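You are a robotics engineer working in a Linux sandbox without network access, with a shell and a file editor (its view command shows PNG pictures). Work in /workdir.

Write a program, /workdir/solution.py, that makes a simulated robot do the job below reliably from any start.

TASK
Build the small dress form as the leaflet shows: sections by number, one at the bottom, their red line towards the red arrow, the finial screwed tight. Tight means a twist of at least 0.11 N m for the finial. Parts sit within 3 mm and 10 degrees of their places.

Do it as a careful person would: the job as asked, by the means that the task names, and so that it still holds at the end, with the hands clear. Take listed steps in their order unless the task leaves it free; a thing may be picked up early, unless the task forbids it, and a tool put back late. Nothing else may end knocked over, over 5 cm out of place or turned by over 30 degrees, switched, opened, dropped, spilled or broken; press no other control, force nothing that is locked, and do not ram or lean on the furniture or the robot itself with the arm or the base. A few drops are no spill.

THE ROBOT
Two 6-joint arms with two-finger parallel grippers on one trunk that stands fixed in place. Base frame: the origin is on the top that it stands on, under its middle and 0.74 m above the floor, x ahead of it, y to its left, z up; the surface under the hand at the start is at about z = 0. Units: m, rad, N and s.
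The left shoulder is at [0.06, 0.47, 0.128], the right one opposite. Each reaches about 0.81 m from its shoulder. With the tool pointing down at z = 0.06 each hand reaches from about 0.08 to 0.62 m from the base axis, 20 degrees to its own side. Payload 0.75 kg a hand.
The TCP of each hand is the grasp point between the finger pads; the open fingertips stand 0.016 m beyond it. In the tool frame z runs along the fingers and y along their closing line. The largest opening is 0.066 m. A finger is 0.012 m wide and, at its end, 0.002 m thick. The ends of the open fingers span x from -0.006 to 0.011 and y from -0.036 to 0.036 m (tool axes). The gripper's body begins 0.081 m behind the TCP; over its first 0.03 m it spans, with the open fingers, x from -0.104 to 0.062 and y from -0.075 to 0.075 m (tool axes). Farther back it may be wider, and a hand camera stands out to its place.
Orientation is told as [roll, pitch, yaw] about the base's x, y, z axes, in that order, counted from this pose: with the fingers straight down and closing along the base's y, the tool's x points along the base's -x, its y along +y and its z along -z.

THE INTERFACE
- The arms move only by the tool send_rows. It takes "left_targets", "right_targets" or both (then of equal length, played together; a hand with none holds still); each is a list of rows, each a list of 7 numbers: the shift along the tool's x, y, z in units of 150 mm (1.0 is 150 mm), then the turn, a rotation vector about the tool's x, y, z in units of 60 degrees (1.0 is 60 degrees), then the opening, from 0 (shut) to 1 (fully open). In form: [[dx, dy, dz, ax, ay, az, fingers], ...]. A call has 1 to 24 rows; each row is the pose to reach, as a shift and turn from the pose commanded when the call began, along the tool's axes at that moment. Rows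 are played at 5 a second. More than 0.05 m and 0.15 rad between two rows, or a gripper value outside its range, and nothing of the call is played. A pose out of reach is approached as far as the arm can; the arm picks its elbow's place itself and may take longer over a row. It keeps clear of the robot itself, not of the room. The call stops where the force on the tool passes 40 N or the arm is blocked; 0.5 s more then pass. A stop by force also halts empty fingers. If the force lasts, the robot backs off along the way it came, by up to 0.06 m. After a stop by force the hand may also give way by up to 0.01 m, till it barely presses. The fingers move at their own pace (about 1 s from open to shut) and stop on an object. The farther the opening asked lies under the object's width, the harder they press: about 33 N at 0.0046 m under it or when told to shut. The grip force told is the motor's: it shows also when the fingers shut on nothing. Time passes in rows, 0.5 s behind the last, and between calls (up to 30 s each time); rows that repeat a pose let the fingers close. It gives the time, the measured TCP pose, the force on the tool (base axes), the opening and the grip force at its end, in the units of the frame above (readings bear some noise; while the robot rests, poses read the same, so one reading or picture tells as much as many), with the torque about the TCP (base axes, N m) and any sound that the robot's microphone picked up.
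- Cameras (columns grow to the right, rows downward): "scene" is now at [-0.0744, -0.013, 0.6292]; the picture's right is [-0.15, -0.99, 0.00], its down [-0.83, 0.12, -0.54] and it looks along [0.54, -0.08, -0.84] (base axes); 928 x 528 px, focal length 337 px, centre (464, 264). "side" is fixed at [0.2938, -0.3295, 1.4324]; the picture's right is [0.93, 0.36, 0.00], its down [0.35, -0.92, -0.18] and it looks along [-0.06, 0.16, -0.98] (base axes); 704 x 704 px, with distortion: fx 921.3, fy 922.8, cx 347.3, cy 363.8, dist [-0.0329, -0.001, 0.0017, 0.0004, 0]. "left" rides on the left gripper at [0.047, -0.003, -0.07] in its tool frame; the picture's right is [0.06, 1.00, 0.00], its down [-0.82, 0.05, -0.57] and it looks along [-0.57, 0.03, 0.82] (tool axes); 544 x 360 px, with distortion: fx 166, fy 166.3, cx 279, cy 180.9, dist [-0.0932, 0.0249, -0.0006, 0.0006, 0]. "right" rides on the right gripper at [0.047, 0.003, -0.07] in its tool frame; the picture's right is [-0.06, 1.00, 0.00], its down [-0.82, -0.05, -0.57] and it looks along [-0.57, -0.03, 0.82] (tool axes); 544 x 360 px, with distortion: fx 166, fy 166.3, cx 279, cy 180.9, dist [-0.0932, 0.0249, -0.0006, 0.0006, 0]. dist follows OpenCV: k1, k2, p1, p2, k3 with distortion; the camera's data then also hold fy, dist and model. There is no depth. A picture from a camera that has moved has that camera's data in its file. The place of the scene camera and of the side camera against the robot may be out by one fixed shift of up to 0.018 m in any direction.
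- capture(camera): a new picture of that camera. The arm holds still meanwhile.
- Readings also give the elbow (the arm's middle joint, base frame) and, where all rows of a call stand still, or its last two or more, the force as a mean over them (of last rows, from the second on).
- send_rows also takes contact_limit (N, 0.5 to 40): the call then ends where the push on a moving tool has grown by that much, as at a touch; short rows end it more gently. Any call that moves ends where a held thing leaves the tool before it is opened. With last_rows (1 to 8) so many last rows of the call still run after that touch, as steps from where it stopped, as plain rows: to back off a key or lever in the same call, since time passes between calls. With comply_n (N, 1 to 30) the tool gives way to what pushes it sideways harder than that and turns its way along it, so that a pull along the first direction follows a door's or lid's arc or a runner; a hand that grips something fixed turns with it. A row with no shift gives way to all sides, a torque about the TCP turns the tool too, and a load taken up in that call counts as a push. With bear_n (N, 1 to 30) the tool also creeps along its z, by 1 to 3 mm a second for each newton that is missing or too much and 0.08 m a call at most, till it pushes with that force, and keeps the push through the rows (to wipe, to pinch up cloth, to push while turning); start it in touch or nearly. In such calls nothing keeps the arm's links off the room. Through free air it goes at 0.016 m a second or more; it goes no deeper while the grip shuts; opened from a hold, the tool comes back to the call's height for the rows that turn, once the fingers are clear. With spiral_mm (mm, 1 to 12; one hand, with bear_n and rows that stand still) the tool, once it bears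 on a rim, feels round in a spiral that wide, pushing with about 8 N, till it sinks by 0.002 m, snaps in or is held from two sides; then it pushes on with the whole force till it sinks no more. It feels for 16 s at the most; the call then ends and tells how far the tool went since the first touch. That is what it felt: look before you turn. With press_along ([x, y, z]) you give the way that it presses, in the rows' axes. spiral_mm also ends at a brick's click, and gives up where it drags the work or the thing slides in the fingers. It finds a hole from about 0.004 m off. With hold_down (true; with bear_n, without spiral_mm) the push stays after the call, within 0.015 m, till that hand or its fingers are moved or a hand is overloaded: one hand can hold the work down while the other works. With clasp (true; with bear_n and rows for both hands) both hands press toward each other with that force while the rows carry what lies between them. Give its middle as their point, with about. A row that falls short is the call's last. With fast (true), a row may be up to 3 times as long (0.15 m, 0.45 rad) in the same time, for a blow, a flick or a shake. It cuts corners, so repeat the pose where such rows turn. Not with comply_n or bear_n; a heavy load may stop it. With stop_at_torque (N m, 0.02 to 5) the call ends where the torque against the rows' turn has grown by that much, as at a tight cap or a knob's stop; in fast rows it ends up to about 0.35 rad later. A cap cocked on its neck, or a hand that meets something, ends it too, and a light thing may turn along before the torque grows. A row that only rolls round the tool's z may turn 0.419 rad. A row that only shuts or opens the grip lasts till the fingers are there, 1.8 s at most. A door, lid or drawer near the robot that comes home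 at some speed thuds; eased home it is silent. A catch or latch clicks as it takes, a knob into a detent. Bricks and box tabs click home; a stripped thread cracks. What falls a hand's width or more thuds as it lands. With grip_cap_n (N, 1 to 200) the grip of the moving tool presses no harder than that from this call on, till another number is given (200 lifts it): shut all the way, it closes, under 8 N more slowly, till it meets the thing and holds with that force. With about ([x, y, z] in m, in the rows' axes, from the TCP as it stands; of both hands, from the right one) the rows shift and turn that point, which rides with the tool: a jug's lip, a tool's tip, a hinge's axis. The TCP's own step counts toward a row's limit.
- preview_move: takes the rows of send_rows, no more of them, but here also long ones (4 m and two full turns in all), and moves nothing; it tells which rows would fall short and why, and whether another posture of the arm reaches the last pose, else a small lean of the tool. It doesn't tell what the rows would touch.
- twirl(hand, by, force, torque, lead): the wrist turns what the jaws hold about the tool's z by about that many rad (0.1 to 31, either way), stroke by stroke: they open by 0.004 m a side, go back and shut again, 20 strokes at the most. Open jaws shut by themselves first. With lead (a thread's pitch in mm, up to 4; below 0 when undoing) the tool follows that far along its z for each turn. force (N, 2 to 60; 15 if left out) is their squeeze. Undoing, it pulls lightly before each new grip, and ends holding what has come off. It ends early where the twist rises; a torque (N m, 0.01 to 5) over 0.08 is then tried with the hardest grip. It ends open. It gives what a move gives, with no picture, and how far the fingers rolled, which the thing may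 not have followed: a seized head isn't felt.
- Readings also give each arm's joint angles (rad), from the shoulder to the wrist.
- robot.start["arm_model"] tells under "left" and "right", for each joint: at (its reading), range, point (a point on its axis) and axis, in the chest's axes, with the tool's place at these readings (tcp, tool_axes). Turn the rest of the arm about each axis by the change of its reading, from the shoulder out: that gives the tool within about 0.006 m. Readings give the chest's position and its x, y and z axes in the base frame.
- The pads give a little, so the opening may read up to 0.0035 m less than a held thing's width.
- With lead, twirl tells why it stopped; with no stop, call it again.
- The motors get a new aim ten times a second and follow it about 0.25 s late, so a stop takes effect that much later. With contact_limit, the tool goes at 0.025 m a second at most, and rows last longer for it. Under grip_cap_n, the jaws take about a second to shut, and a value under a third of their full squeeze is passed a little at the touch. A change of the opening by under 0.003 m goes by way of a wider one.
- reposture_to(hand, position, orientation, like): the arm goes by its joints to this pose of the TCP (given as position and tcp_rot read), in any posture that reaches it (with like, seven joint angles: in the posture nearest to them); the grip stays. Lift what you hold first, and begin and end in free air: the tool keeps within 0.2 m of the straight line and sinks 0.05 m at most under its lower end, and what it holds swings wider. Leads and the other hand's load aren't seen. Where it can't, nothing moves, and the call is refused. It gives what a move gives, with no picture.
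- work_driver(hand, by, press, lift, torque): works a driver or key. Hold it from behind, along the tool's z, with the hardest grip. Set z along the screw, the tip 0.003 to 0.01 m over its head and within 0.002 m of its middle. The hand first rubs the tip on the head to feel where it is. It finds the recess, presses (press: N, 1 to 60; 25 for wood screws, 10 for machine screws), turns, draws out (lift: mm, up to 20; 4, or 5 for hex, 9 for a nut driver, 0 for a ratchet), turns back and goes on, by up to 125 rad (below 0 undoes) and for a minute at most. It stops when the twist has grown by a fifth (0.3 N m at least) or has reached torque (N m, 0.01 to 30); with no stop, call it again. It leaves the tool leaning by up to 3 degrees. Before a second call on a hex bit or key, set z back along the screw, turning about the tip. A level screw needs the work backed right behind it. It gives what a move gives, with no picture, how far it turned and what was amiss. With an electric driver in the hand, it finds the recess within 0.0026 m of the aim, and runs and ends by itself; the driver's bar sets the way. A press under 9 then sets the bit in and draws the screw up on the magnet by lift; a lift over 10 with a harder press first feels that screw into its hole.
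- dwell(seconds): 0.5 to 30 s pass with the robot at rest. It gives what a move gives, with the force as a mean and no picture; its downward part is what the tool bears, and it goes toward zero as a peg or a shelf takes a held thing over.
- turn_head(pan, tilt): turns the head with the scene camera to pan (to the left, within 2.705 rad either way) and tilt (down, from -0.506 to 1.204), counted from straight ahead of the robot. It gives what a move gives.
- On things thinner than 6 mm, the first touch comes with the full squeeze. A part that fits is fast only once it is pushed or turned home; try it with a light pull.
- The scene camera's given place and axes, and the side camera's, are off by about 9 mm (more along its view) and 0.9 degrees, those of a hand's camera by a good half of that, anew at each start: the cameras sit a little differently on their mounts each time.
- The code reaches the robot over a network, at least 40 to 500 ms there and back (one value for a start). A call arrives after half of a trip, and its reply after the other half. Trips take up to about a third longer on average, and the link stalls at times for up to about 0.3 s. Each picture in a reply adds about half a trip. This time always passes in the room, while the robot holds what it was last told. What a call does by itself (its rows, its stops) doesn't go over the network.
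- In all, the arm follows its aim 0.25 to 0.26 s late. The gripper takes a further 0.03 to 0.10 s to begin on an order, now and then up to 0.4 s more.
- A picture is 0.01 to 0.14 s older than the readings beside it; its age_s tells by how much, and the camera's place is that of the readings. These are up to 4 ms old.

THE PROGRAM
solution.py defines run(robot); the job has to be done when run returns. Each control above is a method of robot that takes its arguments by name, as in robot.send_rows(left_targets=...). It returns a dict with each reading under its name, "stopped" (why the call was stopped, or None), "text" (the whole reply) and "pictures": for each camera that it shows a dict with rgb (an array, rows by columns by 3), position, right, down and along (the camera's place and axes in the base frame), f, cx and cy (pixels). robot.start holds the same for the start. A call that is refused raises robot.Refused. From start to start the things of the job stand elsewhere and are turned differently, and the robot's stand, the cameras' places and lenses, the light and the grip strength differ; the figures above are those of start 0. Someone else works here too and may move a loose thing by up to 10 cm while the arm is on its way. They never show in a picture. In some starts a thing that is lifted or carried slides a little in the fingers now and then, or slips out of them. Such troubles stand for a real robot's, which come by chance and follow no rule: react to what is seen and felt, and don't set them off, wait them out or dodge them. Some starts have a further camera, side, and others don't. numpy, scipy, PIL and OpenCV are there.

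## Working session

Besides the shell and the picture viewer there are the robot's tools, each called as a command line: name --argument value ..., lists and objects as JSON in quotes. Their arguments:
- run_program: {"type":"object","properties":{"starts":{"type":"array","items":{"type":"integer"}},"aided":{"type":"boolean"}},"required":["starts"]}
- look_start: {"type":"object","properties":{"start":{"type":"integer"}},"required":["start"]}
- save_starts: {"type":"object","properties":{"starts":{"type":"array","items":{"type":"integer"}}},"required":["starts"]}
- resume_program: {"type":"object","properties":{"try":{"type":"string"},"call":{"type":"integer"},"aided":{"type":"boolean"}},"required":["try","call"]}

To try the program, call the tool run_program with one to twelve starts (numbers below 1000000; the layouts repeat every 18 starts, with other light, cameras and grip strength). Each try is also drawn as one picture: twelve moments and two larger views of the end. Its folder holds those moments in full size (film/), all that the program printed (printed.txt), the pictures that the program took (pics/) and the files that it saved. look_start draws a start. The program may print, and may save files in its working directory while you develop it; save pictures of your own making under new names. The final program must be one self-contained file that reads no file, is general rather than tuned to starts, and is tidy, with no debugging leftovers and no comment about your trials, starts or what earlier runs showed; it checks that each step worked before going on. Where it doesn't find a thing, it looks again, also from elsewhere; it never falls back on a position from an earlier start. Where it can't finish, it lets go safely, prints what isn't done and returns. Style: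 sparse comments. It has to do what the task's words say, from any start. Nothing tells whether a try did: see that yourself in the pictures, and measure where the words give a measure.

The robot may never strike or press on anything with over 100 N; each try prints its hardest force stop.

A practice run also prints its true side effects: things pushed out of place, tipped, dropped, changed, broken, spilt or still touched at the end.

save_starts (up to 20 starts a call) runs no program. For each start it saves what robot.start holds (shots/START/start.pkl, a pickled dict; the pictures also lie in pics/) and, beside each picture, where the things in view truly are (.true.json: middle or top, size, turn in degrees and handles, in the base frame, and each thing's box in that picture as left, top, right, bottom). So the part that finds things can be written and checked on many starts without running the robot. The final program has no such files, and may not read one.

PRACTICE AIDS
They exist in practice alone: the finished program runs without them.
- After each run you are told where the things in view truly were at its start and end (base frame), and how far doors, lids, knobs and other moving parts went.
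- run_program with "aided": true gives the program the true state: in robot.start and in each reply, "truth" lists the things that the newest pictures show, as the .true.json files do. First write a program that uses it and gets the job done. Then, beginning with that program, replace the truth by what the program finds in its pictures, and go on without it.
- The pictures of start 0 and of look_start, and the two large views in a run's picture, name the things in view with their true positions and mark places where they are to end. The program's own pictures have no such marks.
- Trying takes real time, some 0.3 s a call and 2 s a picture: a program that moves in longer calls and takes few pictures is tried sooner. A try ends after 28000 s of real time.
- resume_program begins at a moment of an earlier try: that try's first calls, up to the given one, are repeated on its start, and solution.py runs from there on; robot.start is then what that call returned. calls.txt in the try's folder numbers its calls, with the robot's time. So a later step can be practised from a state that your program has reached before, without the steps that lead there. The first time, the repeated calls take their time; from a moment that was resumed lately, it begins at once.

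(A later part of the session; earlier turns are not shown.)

View /workdir/v/m0.png

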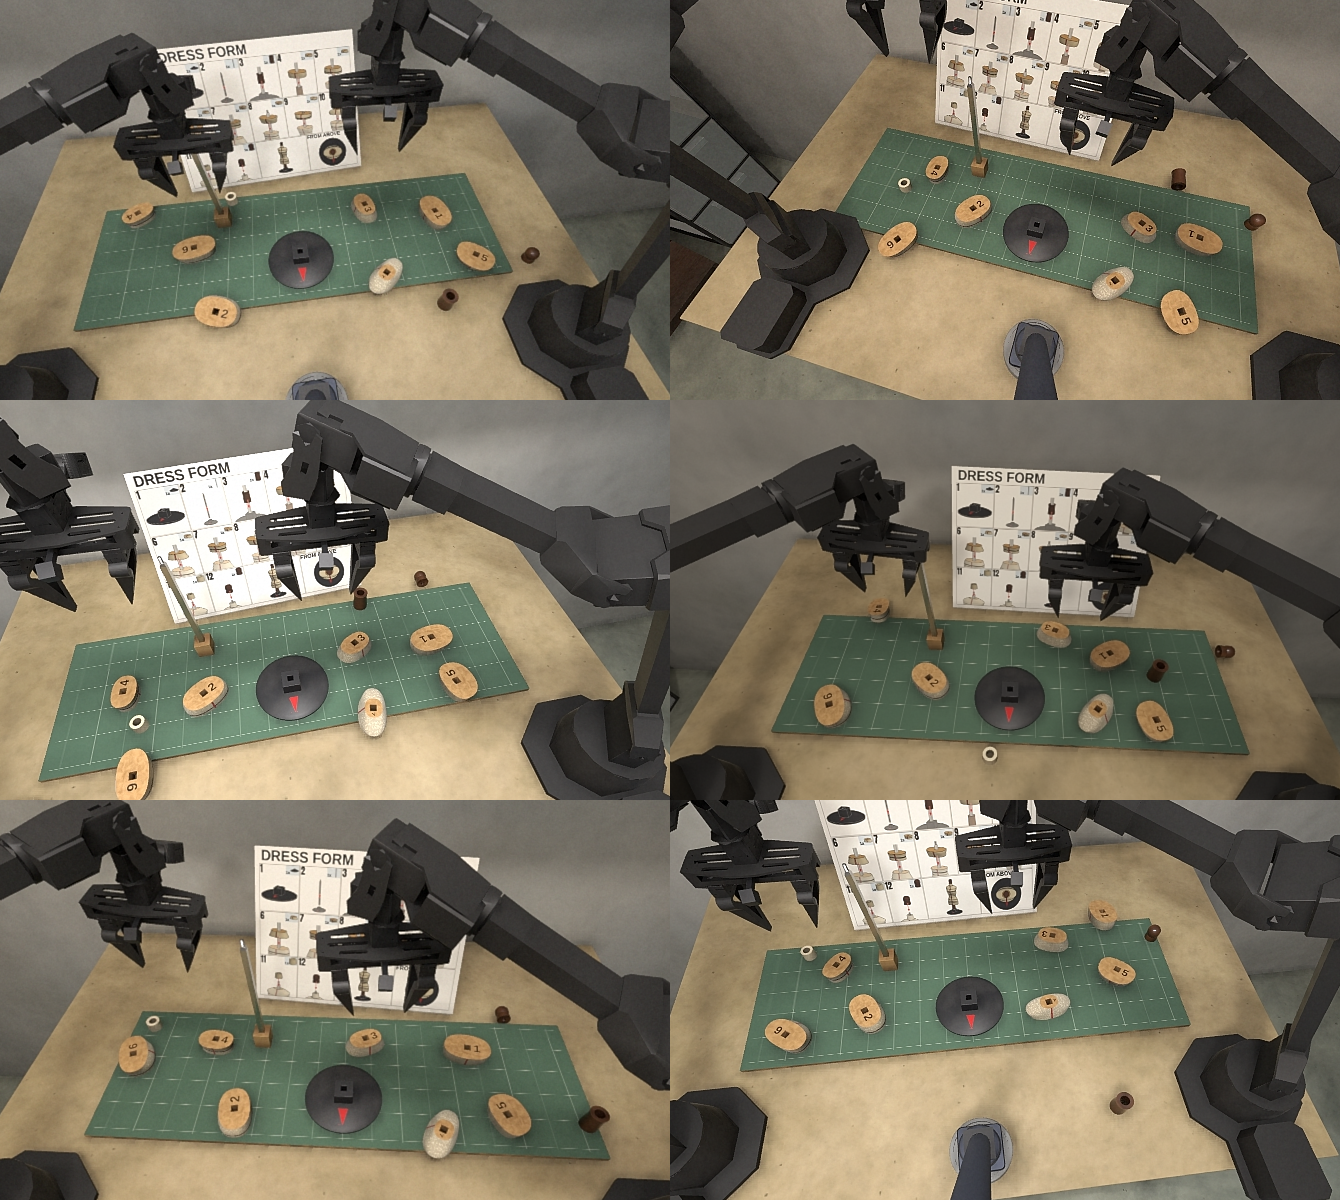

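```bash
cd /workdir; for n in finial "wooden spacer" "neck piece" "form foot" "square pole" "leaflet" ; do echo; grep "$n" all.txt | cut -c24- | sed 's/\[0.0[0-9]*, 0.0[0-9]*, 0.[0-9]*\] //' | cat -n | sed "s/^ */$n /" | cut -c1-90; done
```

```text
finial 1	  [0.221, -0.479, 0.016] 179.0 0 [0.0, 0.032] 
finial 2	  [0.373, -0.379, 0.025] -52.0 0 [0.009, 0.041] 
finial 3	  [0.503, -0.324, 0.013] 88.0 91 [0.0, 0.027] 
finial 4	  [0.412, -0.455, 0.014] 0.0 90 [-0.001, 0.028] 
finial 5	  [0.493, -0.321, 0.014] 90.0 90 [-0.001, 0.029] 
finial 6	  [0.415, -0.415, 0.025] 149.0 0 [0.009, 0.041] 
finial 7	  [0.336, -0.411, 0.013] 176.0 91 [-0.006, 0.033] 
finial 8	  [0.218, -0.576, 0.016] -74.0 0 [0.0, 0.032] 
finial 9	  [0.349, -0.311, 0.025] 42.0 0 [0.009, 0.041] 
finial 10	  [0.344, -0.397, 0.025] -15.0 0 [0.009, 0.041] 
finial 11	  [0.341, -0.326, 0.025] -7.0 0 [0.009, 0.041] 
finial 12	  [0.344, -0.37, 0.025] -18.0 0 [0.009, 0.041] 
finial 13	  [0.491, -0.363, 0.014] 92.0 90 [-0.001, 0.029] 
finial 14	  [0.466, -0.396, 0.025] -142.0 0 [0.009, 0.041] 
finial 15	  [0.301, -0.444, 0.016] -170.0 0 [0.0, 0.032] 
finial 16	  [0.416, -0.44, 0.025] -94.0 0 [0.009, 0.041] 
finial 17	  [0.315, -0.527, 0.016] 13.0 0 [0.0, 0.032] 
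finial 18	  [0.362, -0.347, 0.025] 108.0 0 [0.009, 0.041] 

wooden spacer 1	  [0.147, -0.269, 0.02] -94.0 0 [0.0, 0.04] 
wooden spacer 2	  [0.449, -0.227, 0.015] 92.0 90 [-0.005, 0.035] 
wooden spacer 3	  [0.455, -0.17, 0.029] -73.0 0 [0.009, 0.049] 
wooden spacer 4	  [0.345, -0.291, 0.029] -141.0 0 [0.009, 0.049] 
wooden spacer 5	  [0.25, -0.413, 0.029] -22.0 0 [0.009, 0.049] 
wooden spacer 6	  [0.051, -0.248, 0.02] -120.0 0 [0.0, 0.04] 
wooden spacer 7	  [0.448, -0.203, 0.015] 87.0 90 [-0.005, 0.035] 
wooden spacer 8	  [0.098, -0.121, 0.02] 4.0 0 [0.0, 0.04] 
wooden spacer 9	  [0.201, -0.324, 0.029] 134.0 0 [0.009, 0.049] 
wooden spacer 10	  [0.169, -0.123, 0.02] 146.0 0 [0.0, 0.04] 
wooden spacer 11	  [0.389, -0.416, 0.015] 4.0 90 [-0.002, 0.032] 
wooden spacer 12	  [0.548, -0.35, 0.02] 58.0 0 [0.0, 0.04] 
wooden spacer 13	  [0.326, -0.491, 0.02] -1.0 0 [0.0, 0.04] 
wooden spacer 14	  [0.469, -0.13, 0.029] 74.0 0 [0.009, 0.049] 
wooden spacer 15	  [0.388, -0.337, 0.029] -166.0 0 [0.009, 0.049] 
wooden spacer 16	  [0.25, -0.558, 0.02] 175.0 0 [0.0, 0.04] 
wooden spacer 17	  [0.269, -0.39, 0.029] 38.0 0 [0.009, 0.049] 
wooden spacer 18	  [0.17, -0.377, 0.029] -90.0 0 [0.009, 0.049] 

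neck piece 1	  [0.46, 0.145, 0.018] -14.0 0 [0.009, 0.027] 
neck piece 2	  [0.264, 0.357, 0.018] -175.0 0 [0.009, 0.027] 
neck piece 3	  [0.258, 0.273, 0.018] -90.0 0 [0.009, 0.027] 
neck piece 4	  [0.167, 0.031, 0.009] 3.0 0 [0.0, 0.018] 
neck piece 5	  [0.43, 0.387, 0.018] -21.0 0 [0.009, 0.027] 
neck piece 6	  [0.446, 0.333, 0.018] 32.0 0 [0.009, 0.027] 
neck piece 7	  [0.416, 0.382, 0.018] 102.0 0 [0.009, 0.027] 
neck piece 8	  [0.319, 0.371, 0.018] -28.0 0 [0.009, 0.027] 
neck piece 9	  [0.352, 0.269, 0.018] -51.0 0 [0.009, 0.027] 
neck piece 10	  [0.456, 0.182, 0.018] 160.0 0 [0.009, 0.027] 
neck piece 11	  [0.223, 0.416, 0.018] 166.0 0 [0.009, 0.027] 
neck piece 12	  [0.464, 0.325, 0.018] 115.0 0 [0.009, 0.027] 
neck piece 13	  [0.23, 0.158, 0.018] -137.0 0 [0.009, 0.027] 
neck piece 14	  [0.208, 0.365, 0.018] 171.0 0 [0.009, 0.027] 
neck piece 15	  [0.367, 0.469, 0.018] -167.0 0 [0.009, 0.027] 
neck piece 16	  [0.154, 0.233, 0.009] 25.0 0 [0.0, 0.018] 
neck piece 17	  [0.431, 0.346, 0.014] 154.0 28 [-0.002, 0.03] 
neck piece 18	  [0.115, 0.103, 0.009] 179.0 0 [0.0, 0.018] 

form foot 1	  [0.282, 0.0, 0.026] [0.136, 0.136, 0.034] -90.0 0 [0.009, 0.043] 
form foot 2	  [0.232, 0.05, 0.026] [0.136, 0.136, 0.034] -90.0 0 [0.009, 0.043] 
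form foot 3	  [0.282, 0.0, 0.026] [0.136, 0.136, 0.034] -90.0 0 [0.009, 0.043] 
form foot 4	  [0.282, 0.0, 0.026] [0.136, 0.136, 0.034] -90.0 0 [0.009, 0.043] 
form foot 5	  [0.282, 0.0, 0.026] [0.136, 0.136, 0.034] -90.0 0 [0.009, 0.043] 
form foot 6	  [0.282, 0.0, 0.026] [0.136, 0.136, 0.034] -90.0 0 [0.009, 0.043] 
form foot 7	  [0.232, 0.05, 0.026] [0.136, 0.136, 0.034] -90.0 0 [0.009, 0.043] 
form foot 8	  [0.232, -0.05, 0.026] [0.136, 0.136, 0.034] -90.0 0 [0.009, 0.043] 
form foot 9	  [0.282, 0.05, 0.026] [0.136, 0.136, 0.034] -90.0 0 [0.009, 0.043] 
form foot 10	  [0.282, 0.0, 0.026] [0.136, 0.136, 0.034] -90.0 0 [0.009, 0.043] 
form foot 11	  [0.282, 0.05, 0.026] [0.136, 0.136, 0.034] -90.0 0 [0.009, 0.043] 
form foot 12	  [0.282, 0.0, 0.026] [0.136, 0.136, 0.034] -90.0 0 [0.009, 0.043] 
form foot 13	  [0.282, 0.0, 0.026] [0.136, 0.136, 0.034] -90.0 0 [0.009, 0.043] 
form foot 14	  [0.282, 0.0, 0.026] [0.136, 0.136, 0.034] -90.0 0 [0.009, 0.043] 
form foot 15	  [0.232, 0.05, 0.026] [0.136, 0.136, 0.034] -90.0 0 [0.009, 0.043] 
form foot 16	  [0.282, -0.05, 0.026] [0.136, 0.136, 0.034] -90.0 0 [0.009, 0.043] 
form foot 17	  [0.232, 0.0, 0.026] [0.136, 0.136, 0.034] -90.0 0 [0.009, 0.043] 
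form foot 18	  [0.232, 0.0, 0.026] [0.136, 0.136, 0.034] -90.0 0 [0.009, 0.043] 

square pole 1	  [0.402, 0.16, 0.133] -90.0 0 [0.009, 0.256] 
square pole 2	  [0.352, 0.21, 0.133] -90.0 0 [0.009, 0.256] 
square pole 3	  [0.402, 0.16, 0.133] -90.0 0 [0.009, 0.256] 
square pole 4	  [0.402, 0.16, 0.133] -90.0 0 [0.009, 0.256] 
square pole 5	  [0.402, 0.16, 0.133] -90.0 0 [0.009, 0.256] 
square pole 6	  [0.402, 0.16, 0.133] -90.0 0 [0.009, 0.256] 
square pole 7	  [0.352, 0.21, 0.133] -90.0 0 [0.009, 0.256] 
square pole 8	  [0.352, 0.11, 0.133] -90.0 0 [0.009, 0.256] 
square pole 9	  [0.402, 0.21, 0.133] -90.0 0 [0.009, 0.256] 
square pole 10	  [0.402, 0.16, 0.133] -90.0 0 [0.009, 0.256] 
square pole 11	  [0.402, 0.21, 0.133] -90.0 0 [0.009, 0.256] 
square pole 12	  [0.402, 0.16, 0.133] -90.0 0 [0.009, 0.256] 
square pole 13	  [0.402, 0.16, 0.133] -90.0 0 [0.009, 0.256] 
square pole 14	  [0.402, 0.16, 0.133] -90.0 0 [0.009, 0.256] 
square pole 15	  [0.352, 0.21, 0.133] -90.0 0 [0.009, 0.256] 
square pole 16	  [0.402, 0.11, 0.133] -90.0 0 [0.009, 0.256] 
square pole 17	  [0.352, 0.16, 0.133] -90.0 0 [0.009, 0.256] 
square pole 18	  [0.352, 0.16, 0.133] -90.0 0 [0.009, 0.256] 

leaflet 1	  [0.616, 0.04, 0.133] [0.42, 0.193, 0.265] -86.0 0 [0.0, 0.265] 
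leaflet 2	  [0.565, 0.159, 0.133] [0.42, 0.193, 0.265] -92.0 0 [0.0, 0.265] 
leaflet 3	  [0.6, 0.028, 0.133] [0.42, 0.193, 0.265] -86.0 0 [0.0, 0.265] 
leaflet 4	  [0.606, -0.071, 0.133] [0.42, 0.193, 0.265] -91.0 0 [0.0, 0.265] 
leaflet 5	  [0.607, -0.019, 0.133] [0.42, 0.193, 0.265] -94.0 0 [0.0, 0.265] 
leaflet 6	  [0.614, 0.038, 0.133] [0.42, 0.193, 0.265] -89.0 0 [0.0, 0.265] 
leaflet 7	  [0.54, 0.12, 0.133] [0.42, 0.193, 0.265] -91.0 0 [0.0, 0.265] 
leaflet 8	  [0.542, -0.055, 0.133] [0.42, 0.193, 0.265] -89.0 0 [0.0, 0.265] 
leaflet 9	  [0.594, 0.053, 0.133] [0.42, 0.193, 0.265] -90.0 0 [0.0, 0.265] 
leaflet 10	  [0.605, 0.077, 0.133] [0.42, 0.193, 0.265] -89.0 0 [0.0, 0.265] 
leaflet 11	  [0.618, 0.029, 0.133] [0.42, 0.193, 0.265] -86.0 0 [0.0, 0.265] 
leaflet 12	  [0.604, -0.062, 0.133] [0.42, 0.193, 0.265] -85.0 0 [0.0, 0.265] 
leaflet 13	  [0.615, 0.031, 0.133] [0.42, 0.193, 0.265] -88.0 0 [0.0, 0.265] 
leaflet 14	  [0.558, 0.048, 0.133] [0.42, 0.193, 0.265] -87.0 0 [0.0, 0.265] 
leaflet 15	  [0.601, -0.045, 0.133] [0.42, 0.193, 0.265] -92.0 0 [0.0, 0.265] 
leaflet 16	  [0.55, -0.002, 0.133] [0.42, 0.193, 0.265] -91.0 0 [0.0, 0.265] 
leaflet 17	  [0.567, -0.006, 0.133] [0.42, 0.193, 0.265] -86.0 0 [0.0, 0.265] 
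```

```bash
cd /workdir; python3 -c "
import json,pickle,glob
for s in range(18):
    T={}
    for f in glob.glob(f'shots/{s}/pics/*.true.json'):
        for t in json.load(open(f))['things']: T[t['name']]=t
    print(s,' | '.join('%s %.2f %.2f %4d %2d'%(n[:2],*T[n+' section']['centre'][:2],T[n+' section']['yaw'],T[n+' section']['tilt']) for n in 'thigh hip belly waist rib bust shoulder'.split()))
"
```

```text
0 th 0.35 -0.31 -165  0 | hi 0.19 0.17 -109 16 | be 0.39 -0.15 -165  0 | wa 0.44 0.35  123  0 | ri 0.23 -0.35 -130  0 | bu 0.33 0.22  100  0 | sh 0.22 -0.17  132  0
1 th 0.30 -0.27   78  0 | hi 0.24 0.19  -36  0 | be 0.30 -0.15 -121  0 | wa 0.32 0.30  179  0 | ri 0.14 -0.23 -145 18 | bu 0.14 0.31  145 12 | sh 0.16 -0.12  139  0
2 th 0.33 -0.28  101  0 | hi 0.29 0.16  -56  0 | be 0.34 -0.13  -60  0 | wa 0.32 0.30   -1  0 | ri 0.23 -0.30   14  0 | bu 0.17 0.27 -179  8 | sh 0.20 -0.13  168  0
3 th 0.38 -0.20  120  0 | hi 0.31 0.16 -131  0 | be 0.44 -0.09   69  0 | wa 0.48 0.30 -175 13 | ri 0.24 -0.26 -164  0 | bu 0.24 0.33   26  0 | sh 0.26 -0.16  -38  0
4 th 0.39 -0.23  -99  0 | hi 0.24 0.18   10  0 | be 0.40 -0.04  -68  0 | wa 0.39 0.25  -96  0 | ri 0.25 -0.28   22  0 | bu 0.35 0.39   21  0 | sh 0.22 -0.16  154  0
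5 th 0.48 -0.32 -175 11 | hi 0.28 0.20 -153  0 | be 0.43 -0.19   73  0 | wa 0.40 0.26  -35  0 | ri 0.32 -0.30 -130  0 | bu 0.25 0.34   55  0 | sh 0.26 -0.15  -80  0
6 th 0.32 -0.17   65  0 | hi 0.24 0.19  101  0 | be 0.38 -0.04 -156  0 | wa 0.34 0.43   -5  0 | ri 0.24 -0.31   51  0 | bu 0.13 0.33   41 11 | sh 0.21 -0.15   83  0
7 th 0.38 -0.40    4  0 | hi 0.24 0.12 -174  0 | be 0.37 -0.19  177  0 | wa 0.36 0.21 -124  0 | ri 0.17 -0.37   12  0 | bu 0.26 0.26  118  0 | sh 0.24 -0.26 -133  0
8 th 0.35 -0.20  125  0 | hi 0.21 0.23  115  0 | be 0.35 -0.11  173  0 | wa 0.41 0.46  -82  0 | ri 0.26 -0.23 -105  0 | bu 0.21 0.39 -168  0 | sh 0.20 -0.06 -176  0
9 th 0.33 -0.29   19  0 | hi 0.20 0.17   21  0 | be 0.39 -0.18  115  0 | wa 0.42 0.26 -118  0 | ri 0.18 -0.36   79 13 | bu 0.19 0.32    7 13 | sh 0.20 -0.22  -14  0
10 th 0.49 -0.29 -136 11 | hi 0.23 0.18 -166  0 | be 0.39 -0.16   18  0 | wa 0.43 0.32   46  0 | ri 0.27 -0.26   -7  0 | bu 0.26 0.35  -10  0 | sh 0.26 -0.10  -80  0
11 th 0.41 -0.23  -76  0 | hi 0.16 0.13  127  8 | be 0.42 -0.08  170  0 | wa 0.34 0.37  -96  0 | ri 0.20 -0.27    4  0 | bu 0.23 0.35  167  0 | sh 0.20 -0.12  155  0
12 th 0.38 -0.27  -50  0 | hi 0.33 0.15  117  0 | be 0.37 -0.14  -88  0 | wa 0.38 0.35  159  0 | ri 0.20 -0.33   16  0 | bu 0.21 0.33  112  0 | sh 0.25 -0.21   95  0
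13 th 0.34 -0.26   73  0 | hi 0.25 0.19 -147  0 | be 0.36 -0.15   74  0 | wa 0.46 0.35  -26  0 | ri 0.20 -0.36  127  0 | bu 0.31 0.30 -150  0 | sh 0.22 -0.18   51  0
14 th 0.32 -0.23  -97  0 | hi 0.13 0.23   25 10 | be 0.32 -0.09  -28  0 | wa 0.38 0.39   83  0 | ri 0.17 -0.31  -38  0 | bu 0.18 0.34    4  0 | sh 0.15 -0.13  123  0
15 th 0.48 -0.31   10 12 | hi 0.33 0.14  178  0 | be 0.44 -0.15 -103  0 | wa 0.46 0.23  -43  0 | ri 0.29 -0.39  126  0 | bu 0.30 0.28 -163  0 | sh 0.27 -0.24   -7  0
16 th 0.42 -0.29 -103  0 | hi 0.24 0.19   60  0 | be 0.36 -0.12  -98  0 | wa 0.41 0.28  -91  0 | ri 0.18 -0.35   24  0 | bu 0.19 0.31  172  0 | sh 0.24 -0.16  -53  0
17 th 0.30 -0.22  -17  0 | hi 0.24 0.14  148  0 | be 0.37 -0.09  129  0 | wa 0.26 0.25  169  0 | ri 0.15 -0.30  -51  0 | bu 0.14 0.27  -37  0 | sh 0.13 -0.15  -44 11
```

look_start --start 7

```text
clock: 0.0
left_position: [0.3187, 0.1523, 0.2613]
left_tcp_rot: [0.012, 0.011, -0.004]
left_force: [0.7, -0.8, -0.4]
left_torque: [0.01, 0.03, -0.02]
left_finger_gap: 0.066
left_gripper_force: 0.0
left_joint angles: [0.888, 0.197, 0.0, 1.204, 0.0, 1.758, 0.883]
left_elbow: [0.134, 0.379, 0.4109]
right_position: [0.3963, -0.4691, 0.2561]
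right_tcp_rot: [-0.002, 0.014, 0.0]
right_force: [-0.3, -0.3, -0.3]
right_torque: [-0.02, -0.01, 0.01]
right_finger_gap: 0.066
right_gripper_force: 0.1
right_joint angles: [0.003, -0.065, 0.0, 1.553, -0.002, 1.669, 0.002]
right_elbow: [0.1001, -0.4701, 0.4311]
chest position: [0.0001, 0.0001, 0.1281]
chest axes: [[1.0, 0.0, 0.0], [0.0, 1.0, 0.0], [0.0, 0.0, 1.0]]
head pan, tilt: [-0.379, 1.047]
pictures: runs/002_start7/pics/000_scene.png, runs/002_start7/pics/000_right.png, runs/002_start7/pics/000_left.png, runs/002_start7/pics/000_side.png
```

View /workdir/runs/002_start7/pics/000_scene.png

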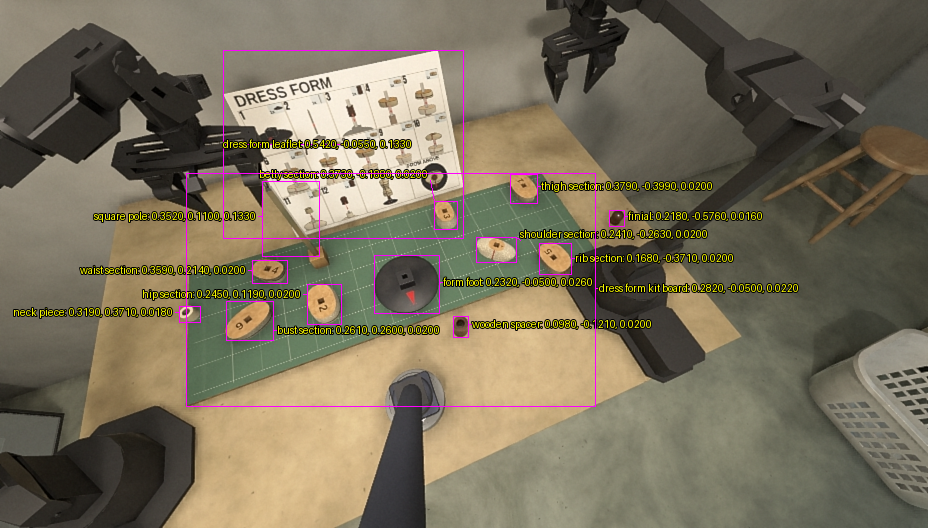

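```bash
cd /workdir; python3 -c "
import cv2,numpy as np
a=cv2.imread('shots/8/pics/000_scene.png'); print(a.shape)
import json
for t in json.load(open('shots/8/pics/000_scene.true.json'))['things']:
    if 'leaflet' in t['name']: l,tp,r,b=t['box']
cv2.imwrite('v/leaf.png',cv2.resize(a[tp:b,l:r],None,fx=6,fy=6,interpolation=cv2.INTER_CUBIC))
"
```

```text
(528, 928, 3)Traceback (most recent call last):
  File "<string>", line 7, in <module>
    cv2.imwrite('v/leaf.png',cv2.resize(a[tp:b,l:r],None,fx=6,fy=6,interpolation=cv2.INTER_CUBIC))
                                          ^^
NameError: name 'tp' is not defined. Did you mean: 'np'?
```

View /workdir/v/leaf.png

```text
The path /workdir/v/leaf.png does not exist. Please provide a valid path.
```

```bash
cd /workdir; cat > solution.py <<'EOF'
import numpy as np, pickle
from scipy.spatial.transform import Rotation as Rot
R0=np.diag([-1.,1,-1])
def rpy(r): return Rot.from_euler('xyz',r).as_matrix()@R0
def run(robot):
    s=robot.start
    print([m for m in dir(robot) if not m.startswith('__')])
    cmd={h:(np.array(s[h+'_position']),rpy(s[h+'_tcp_rot'])) for h in('left','right')}
    def move(h,p,R,g=1,**kw):
        p0,Rr=cmd[h]
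        d=Rr.T@(np.array(p)-p0); a=Rot.from_matrix(Rr.T@R).as_rotvec()
        n=int(max(np.linalg.norm(d)/0.04,np.linalg.norm(a)/0.14))+1
        rows=[list(d*(i+1)/n/0.15)+list(a*(i+1)/n/np.radians(60))+[g] for i in range(n)]
        r=robot.send_rows(**{h+'_targets':[[float(x) for x in w] for w in rows]},**kw)
        cmd[h]=(np.array(p),R)
        print('CMD',p);print(r['text']);print({k:v for k,v in r.items() if k not in('text','pictures')}.keys(),list(r['pictures']))
        return r
    move('right',[0.35,-0.25,0.28],rpy([0,0,0]))
    move('right',[0.40,-0.14,0.24],rpy([0,-0.5,0]))
    r=robot.capture(camera='right');print(r['text'],r.keys())
    move('right',[0.40,-0.14,0.15],rpy([0,-0.5,0]))
    robot.capture(camera='right')
    move('right',[0.40,-0.02,0.15],rpy([0,-0.5,0]))
    robot.capture(camera='right')
    move('right',[0.42,-0.03,0.23],rpy([0,-0.5,0]))
    robot.capture(camera='right')
    move('right',[0.25,-0.1,0.20],rpy([0,0,0]))
    move('right',[0.232,-0.05,0.08],rpy([0,0,0]))
    robot.capture(camera='right')
    move('right',[0.241,-0.263,0.08],rpy([0,0,0]))
    robot.capture(camera='right')
    move('right',[0.373,-0.193,0.08],rpy([0,0,0]))
    robot.capture(camera='right')
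    move('right',[0.33,-0.45,0.15],rpy([0,0,0]))
    move('right',[0.218,-0.576,0.08],rpy([0,0,0]))
    robot.capture(camera='right')
    r=robot.preview_move(right_targets=[[0,0,-3,0,0,0,1]]);print(r)
    r=robot.turn_head(pan=0,tilt=0.8);print(r['text'],list(r['pictures']))
    robot.capture(camera='scene')
EOF
```

```text
(no output)
```

run_program --starts '[7]' --aided true

```text
start 7: the program ran to its end; ended at 19 s after 22 calls; force stops 0; side effects: none; picture: runs/003_start7/film.png
truly, at the start (base frame, m): wooden spacer middle [0.098, -0.121, 0.02], turned 4.0 degrees; thigh section middle [0.379, -0.399, 0.02], turned 4.0 degrees; hip section middle [0.245, 0.119, 0.02], turned -174.0 degrees; belly section middle [0.373, -0.188, 0.02], turned 177.0 degrees; waist section middle [0.359, 0.214, 0.02], turned -124.0 degrees; rib section middle [0.168, -0.371, 0.02], turned 12.0 degrees; bust section middle [0.261, 0.26, 0.02], turned 118.0 degrees; shoulder section middle [0.241, -0.263, 0.02], turned -133.0 degrees; neck piece middle [0.319, 0.371, 0.018], turned -28.0 degrees; square pole middle [0.352, 0.11, 0.133], turned -90.0 degrees; finial middle [0.218, -0.576, 0.016], turned -74.0 degrees; dress form kit board middle [0.282, -0.05, 0.022], turned -90.0 degrees; form foot middle [0.232, -0.05, 0.026], turned -90.0 degrees; dress form leaflet middle [0.542, -0.055, 0.133], turned -89.0 degrees
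truly, at the end (base frame, m): wooden spacer middle [0.098, -0.121, 0.02], turned 4.0 degrees; thigh section middle [0.379, -0.399, 0.02], turned 4.0 degrees; hip section middle [0.245, 0.119, 0.02], turned -174.0 degrees; belly section middle [0.373, -0.188, 0.02], turned 177.0 degrees; waist section middle [0.359, 0.214, 0.02], turned -124.0 degrees; rib section middle [0.168, -0.371, 0.02], turned 12.0 degrees; bust section middle [0.261, 0.26, 0.02], turned 118.0 degrees; shoulder section middle [0.259, -0.316, 0.02], turned -135.0 degrees; neck piece middle [0.319, 0.371, 0.018], turned -28.0 degrees; square pole middle [0.352, 0.11, 0.133], turned -90.0 degrees; finial middle [0.218, -0.576, 0.016], turned -74.0 degrees; dress form kit board middle [0.282, -0.05, 0.022], turned -90.0 degrees; form foot middle [0.232, -0.05, 0.026], turned -90.0 degrees; dress form leaflet middle [0.542, -0.055, 0.133], turned -89.0 degrees
0.031]}, {'name': 'hip section', 'centre': [0.245, 0.119, 0.02], 'size': [0.085, 0.057, 0.022], 'yaw': -174.0, 'tilt': 0, 'foot_top_z': [0.009, 0.031]}, {'name': 'belly section', 'centre': [0.373, -0.188, 0.02], 'size': [0.077, 0.052, 0.022], 'yaw': 177.0, 'tilt': 0, 'foot_top_z': [0.009, 0.031]}, {'name': 'waist section', 'centre': [0.359, 0.214, 0.02], 'size': [0.066, 0.044, 0.022], 'yaw': -124.0, 'tilt': 0, 'foot_top_z': [0.009, 0.031]}, {'name': 'rib section', 'centre': [0.168, -0.371, 0.02], 'size': [0.077, 0.057, 0.022], 'yaw': 12.0, 'tilt': 0, 'foot_top_z': [0.009, 0.031]}, {'name': 'bust section', 'centre': [0.261, 0.26, 0.02], 'size': [0.085, 0.058, 0.022], 'yaw': 118.0, 'tilt': 0, 'foot_top_z': [0.009, 0.031]}, {'name': 'shoulder section', 'centre': [0.259, -0.316, 0.02], 'size': [0.09, 0.051, 0.022], 'yaw': -135.0, 'tilt': 0, 'foot_top_z':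 [0.009, 0.031]}, {'name': 'neck piece', 'centre': [0.319, 0.371, 0.018], 'size': [0.027, 0.027, 0.018], 'yaw': -28.0, 'tilt': 0, 'foot_top_z': [0.009, 0.027]}, {'name': 'square pole', 'centre': [0.352, 0.11, 0.133], 'size': [0.01, 0.01, 0.247], 'yaw': -90.0, 'tilt': 0, 'foot_top_z': [0.009, 0.256]}, {'name': 'finial', 'centre': [0.218, -0.576, 0.016], 'size': [0.027, 0.027, 0.032], 'yaw': -74.0, 'tilt': 0, 'foot_top_z': [0.0, 0.032]}, {'name': 'dress form kit board', 'centre': [0.282, -0.05, 0.022], 'size': [0.86, 0.28, 0.044], 'yaw': -90.0, 'tilt': 0, 'foot_top_z': [0.0, 0.044]}, {'name': 'form foot', 'centre': [0.232, -0.05, 0.026], 'size': [0.136, 0.136, 0.034], 'yaw': -90.0, 'tilt': 0, 'foot_top_z': [0.009, 0.043]}, {'name': 'dress form leaflet', 'centre': [0.542, -0.055, 0.133], 'size': [0.42, 0.193, 0.265], 'yaw': -89.0, 'tilt': 0, 'foot_top_z': [0.0, 0.265]}], 'pictures': {}}
clock: 19.2
left_position: [0.3188, 0.1521, 0.2614]
left_tcp_rot: [0.012, 0.009, -0.004]
left_force: [-0.5, 0.0, 0.5]
left_torque: [-0.01, 0.03, -0.02]
left_finger_gap: 0.066
left_gripper_force: 0.0
left_joint angles: [0.888, 0.197, 0.0, 1.203, 0.0, 1.758, 0.883]
left_elbow: [0.1341, 0.379, 0.4102]
right_position: [0.2172, -0.5765, 0.0841]
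right_tcp_rot: [0.007, -0.005, 0.002]
right_force: [5.9, -2.8, 1.0]
right_torque: [0.06, 0.2, 0.05]
right_finger_gap: 0.066
right_gripper_force: 0.0
right_joint angles: [-0.604, -0.443, 0.0, 2.503, 0.009, 1.084, -0.611]
right_elbow: [-0.0021, -0.4271, 0.4248]
chest position: [0.0001, 0.0001, 0.1281]
chest axes: [[1.0, 0.0, 0.0], [0.0, 1.0, 0.0], [0.0, 0.0, 1.0]]
head pan, tilt: [0.002, 0.799] []
```

```bash
cd /workdir/runs/003_start7; ls -R . | head -80 | tr '\n' ' '; cat calls.txt | cut -c1-150; head -48 printed.txt | cut -c1-400; grep -e CMD -e right_pos -e right_force -e right_tcp printed.txt | paste -s | sed 's/CMD/\nCMD/g' | cut -c1-160; grep "stopped': " printed.txt | cut -c1-700
```

```text
.: calls.txt film film.png pics printed.txt solution.py  ./film: 00_0s.png 01_0s.png 02_6s.png 03_6s.png 04_12s.png 05_12s.png 06_18s.png 07_18s.png 08_19s.png 09_19s.png 10_19s.png 11_19s.png  ./pics: 000_left.json 000_left.png 000_right.json 000_right.png 000_scene.json 000_scene.png 000_side.json 000_side.png 003_right.json 003_right.png 005_right.json 005_right.png 008_right.json 008_right.png 010_right.json 010_right.png 013_right.json 013_right.png 016_right.json 016_right.png 018_right.json 018_right.png 022_right.json 022_right.png 025_scene.json 025_scene.png 1 1.8 s send_rows
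2 3.2 s send_rows
3 3.2 s capture
4 4.5 s send_rows
5 4.5 s capture
6 6.0 s send_rows
7 6.0 s capture
8 7.5 s send_rows
9 7.6 s capture
10 9.2 s send_rows
11 10.6 s send_rows
12 10.7 s capture
13 12.5 s send_rows
14 12.6 s capture
15 14.0 s send_rows
16 14.1 s capture
17 16.1 s send_rows
18 17.7 s send_rows
19 17.8 s capture
20 17.9 s preview_move
21 19.2 s turn_head
22 19.3 s capture
['Refused', '_answer', '_n', 'start']
CMD [0.35, -0.25, 0.28]
clock: 1.8
left_position: [0.3187, 0.1522, 0.2614]
left_tcp_rot: [0.012, 0.011, -0.004]
left_force: [-1.4, 0.0, 0.0]
left_torque: [-0.03, 0.03, -0.01]
left_finger_gap: 0.066
left_gripper_force: 0.1
left_joint angles: [0.888, 0.197, 0.0, 1.204, 0.0, 1.758, 0.883]
left_elbow: [0.134, 0.379, 0.4109]
right_position: [0.3519, -0.2511, 0.278]
right_tcp_rot: [-0.009, 0.0, 0.004]
right_force: [-6.9, -5.1, -6.2]
right_torque: [0.22, -0.12, 0.0]
right_finger_gap: 0.066
right_gripper_force: 0.0
right_joint angles: [0.648, 0.035, 0.0, 1.361, -0.007, 1.751, 0.642]
right_elbow: [0.1159, -0.4279, 0.4259]
right joints allow a turn about the tool's z of: [2.269, -3.665]
chest position: [0.0001, 0.0001, 0.1281]
chest axes: [[1.0, 0.0, 0.0], [0.0, 1.0, 0.0], [0.0, 0.0, 1.0]]
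head pan, tilt: [-0.379, 1.047]
dict_keys(['stopped', 'clock', 'left_position', 'left_tcp_rot', 'left_force', 'left_torque', 'left_finger_gap', 'left_gripper_force', 'left_joint angles', 'left_elbow', 'right_position', 'right_tcp_rot', 'right_force', 'right_torque', 'right_finger_gap', 'right_gripper_force', 'right_joint angles', 'right_elbow', "right joints allow a turn about the tool's z of", 'chest position', 'chest axes', 'h
CMD [0.4, -0.14, 0.24]
clock: 3.2
left_position: [0.3187, 0.1522, 0.2614]
left_tcp_rot: [0.012, 0.011, -0.004]
left_force: [-0.7, 1.7, 0.2]
left_torque: [-0.02, 0.0, -0.02]
left_finger_gap: 0.066
left_gripper_force: 0.0
left_joint angles: [0.888, 0.197, 0.0, 1.204, 0.0, 1.758, 0.883]
left_elbow: [0.1341, 0.379, 0.4102]
right_position: [0.3975, -0.1401, 0.2429]
right_tcp_rot: [-0.003, -0.497, 0.007]
right_force: [0.3, -0.3, 3.2]
right_torque: [-0.09, 0.18, -0.11]
right_finger_gap: 0.066
right_gripper_force: 0.0
right_joint angles: [0.937, 0.169, 0.0, 1.386, -0.41, 1.299, 0.984]
right_elbow: [0.125, -0.382, 0.4139]
right joints allow a turn about the tool's z of: [1.92, -4.014]
chest position: [0.0001, 0.0001, 0.1281]
chest axes: [[1.0, 0.0, 0.0], [0.0, 1.0, 0.0], [0.0, 0.0, 1.0]]
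head pan, tilt: [-0.379, 1.047]
dict_keys(['stopped', 'clock', 'left_position', 'left_tcp_rot', 'left_force', 'left_torque', 'left_finger_gap', 'left_gripper_force', 'left_joint angles', 'left_elbow', 'right_position', 'right_tcp_rot', 'right_force', 'right_torque', 'right_finger_gap', 'right_gripper_force', 'right_joint angles', 'right_elbow', "right joints allow a turn about the tool's z of", 'chest position', 'chest axes', 'h
taken dict_keys(['stopped', 'text', 'taken', 'truth', 'pictures'])

CMD [0.35, -0.25, 0.28]	right_position: [0.3519, -0.2511, 0.278]	right_tcp_rot: [-0.009, 0.0, 0.004]	right_force: [-6.9, -5.1, -6.2]	dict_keys(['stopped', 'cloc
CMD [0.4, -0.14, 0.24]	right_position: [0.3975, -0.1401, 0.2429]	right_tcp_rot: [-0.003, -0.497, 0.007]	right_force: [0.3, -0.3, 3.2]	dict_keys(['stopped', 'clo
CMD [0.4, -0.14, 0.15]	right_position: [0.3997, -0.1383, 0.153]	right_tcp_rot: [-0.007, -0.505, 0.007]	right_force: [0.3, 0.4, 3.2]	dict_keys(['stopped', 'clock
CMD [0.4, -0.02, 0.15]	right_position: [0.401, -0.0246, 0.1454]	right_tcp_rot: [-0.018, -0.503, 0.011]	right_force: [-6.8, -11.2, -2.4]	dict_keys(['stopped', 'c
CMD [0.42, -0.03, 0.23]	right_position: [0.4201, -0.0311, 0.2255]	right_tcp_rot: [-0.016, -0.503, 0.012]	right_force: [-9.3, -15.4, -6.7]	dict_keys(['stopped', 
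CMD [0.25, -0.1, 0.2]	right_position: [0.2525, -0.0976, 0.1918]	right_tcp_rot: [-0.027, -0.011, 0.005]	right_force: [5.8, 11.0, 1.2]	dict_keys(['stopped', 'cloc
CMD [0.232, -0.05, 0.08]	right_position: [0.2349, -0.0514, 0.0802]	right_tcp_rot: [-0.012, -0.014, 0.004]	right_force: [0.6, 0.6, 3.5]	dict_keys(['stopped', 'cl
CMD [0.241, -0.263, 0.08]	right_position: [0.242, -0.2618, 0.0739]	right_tcp_rot: [-0.018, -0.004, -0.002]	right_force: [5.1, 5.7, -1.4]	dict_keys(['stopped', '
CMD [0.373, -0.193, 0.08]	right_position: [0.3738, -0.1965, 0.0792]	right_tcp_rot: [-0.012, -0.005, -0.002]	right_force: [-6.2, -5.8, -1.0]	dict_keys(['stopped'
CMD [0.33, -0.45, 0.15]	right_position: [0.332, -0.4526, 0.1496]	right_tcp_rot: [-0.003, -0.003, -0.002]	right_force: [8.2, 0.6, 0.6]	dict_keys(['stopped', 'clo
CMD [0.218, -0.576, 0.08]	right_position: [0.2177, -0.5767, 0.0849]	right_tcp_rot: [0.007, -0.005, 0.0]	right_force: [4.4, -3.3, 1.3]	dict_keys(['stopped', 'clo
{'stopped': None, 'text': 'right hand would fall short: row 1 (row 1: joint 5 at its end (1 is at the shoulder); short by 0.122 m and 0.0 rad; no clear posture reaches the last pose from here)', 'right hand would fall short': 'row 1 (row 1: joint 5 at its end (1 is at the shoulder); short by 0.122 m and 0.0 rad; no clear posture reaches the last pose from here)', 'truth': [{'name': 'wooden spacer', 'centre': [0.098, -0.121, 0.02], 'size': [0.03, 0.03, 0.04], 'yaw': 4.0, 'tilt': 0, 'foot_top_z': [0.0, 0.04]}, {'name': 'thigh section', 'centre': [0.379, -0.399, 0.02], 'size': [0.085, 0.057, 0.022], 'yaw': 4.0, 'tilt': 0, 'foot_top_z': [0.009, 0.031]}, {'name': 'hip section', 'centre': [0.245, 
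```

View /workdir/runs/003_start7/film.png

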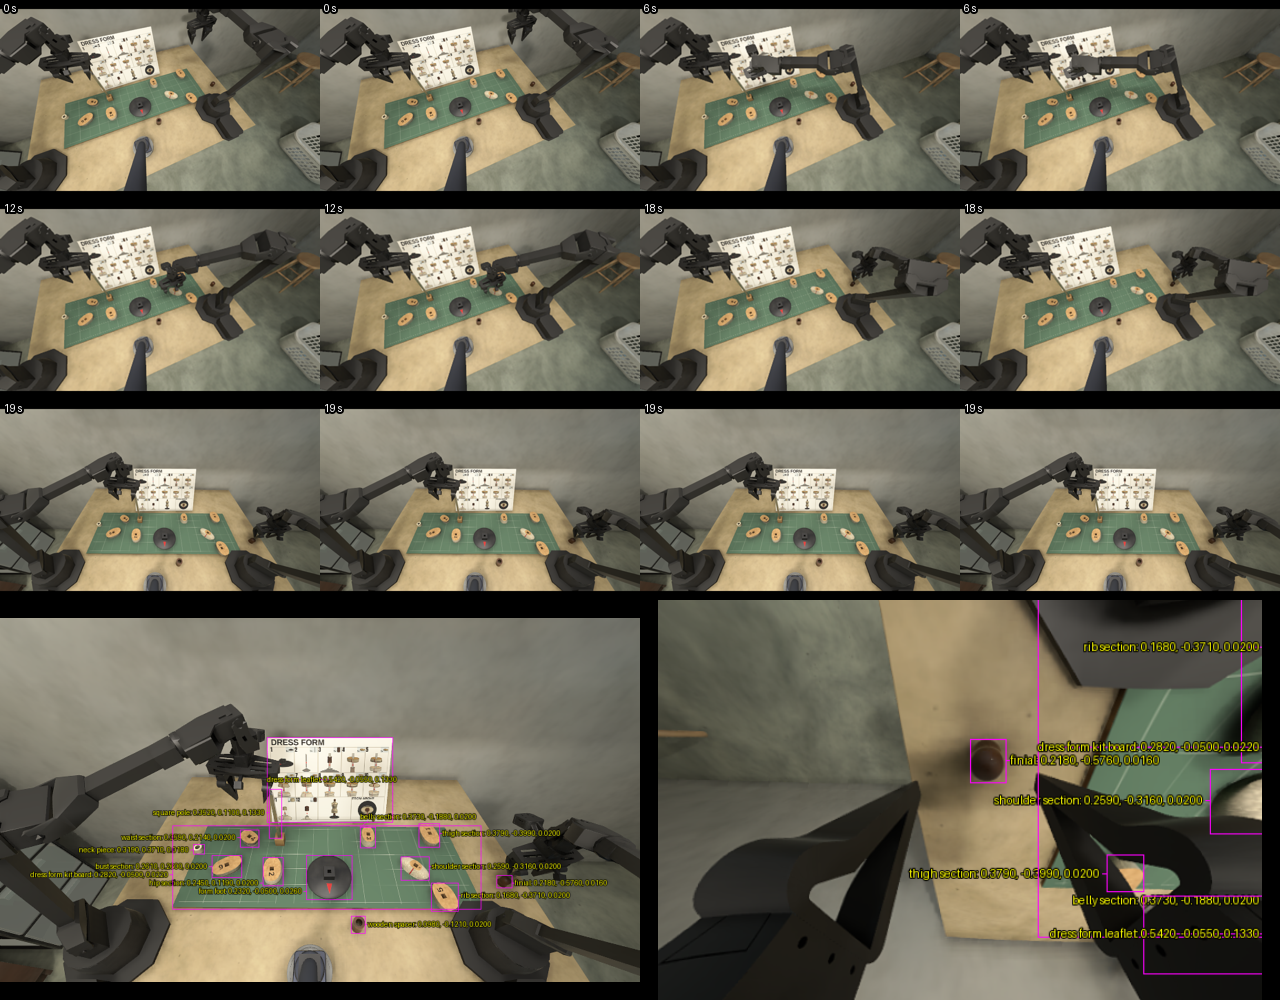

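```bash
cd /workdir; cat > mont.py <<'EOF'
import sys,cv2,numpy as np
# mont.py out cols scale files...
out,cols,sc=sys.argv[1],int(sys.argv[2]),float(sys.argv[3])
import os
crop=os.environ.get('CROP'); rot=os.environ.get('ROT')
ims=[]
for f in sys.argv[4:]:
    a=cv2.imread(f)
    if crop:
        l,t,r,b=map(int,crop.split(',')); a=a[t:b,l:r]
    if rot: a=a[::-1,::-1]
    a=cv2.resize(a,None,fx=sc,fy=sc,interpolation=cv2.INTER_CUBIC if sc>1 else cv2.INTER_AREA)
    cv2.putText(a,os.path.basename(f)[:-4],(3,12),0,0.45,(0,255,255),1)
    ims.append(a)
H=max(a.shape[0] for a in ims);W=max(a.shape[1] for a in ims)
ims=[np.pad(a,((0,H-a.shape[0]),(0,W-a.shape[1]),(0,0))) for a in ims]
while len(ims)%cols: ims.append(ims[0]*0)
cv2.imwrite(out,np.vstack([np.hstack(ims[i:i+cols]) for i in range(0,len(ims),cols)]))
EOF
P=runs/003_start7/pics; ROT=1 python3 mont.py v/a.png 2 1.5 $P/003_right.png $P/005_right.png $P/008_right.png $P/010_right.png;  python3 mont.py v/b.png 2 1.3 $P/013_right.png $P/016_right.png $P/018_right.png $P/022_right.png; CROP=380,165,580,305 python3 mont.py v/c.png 1 6 $P/025_scene.png
```

```text
(no output)
```

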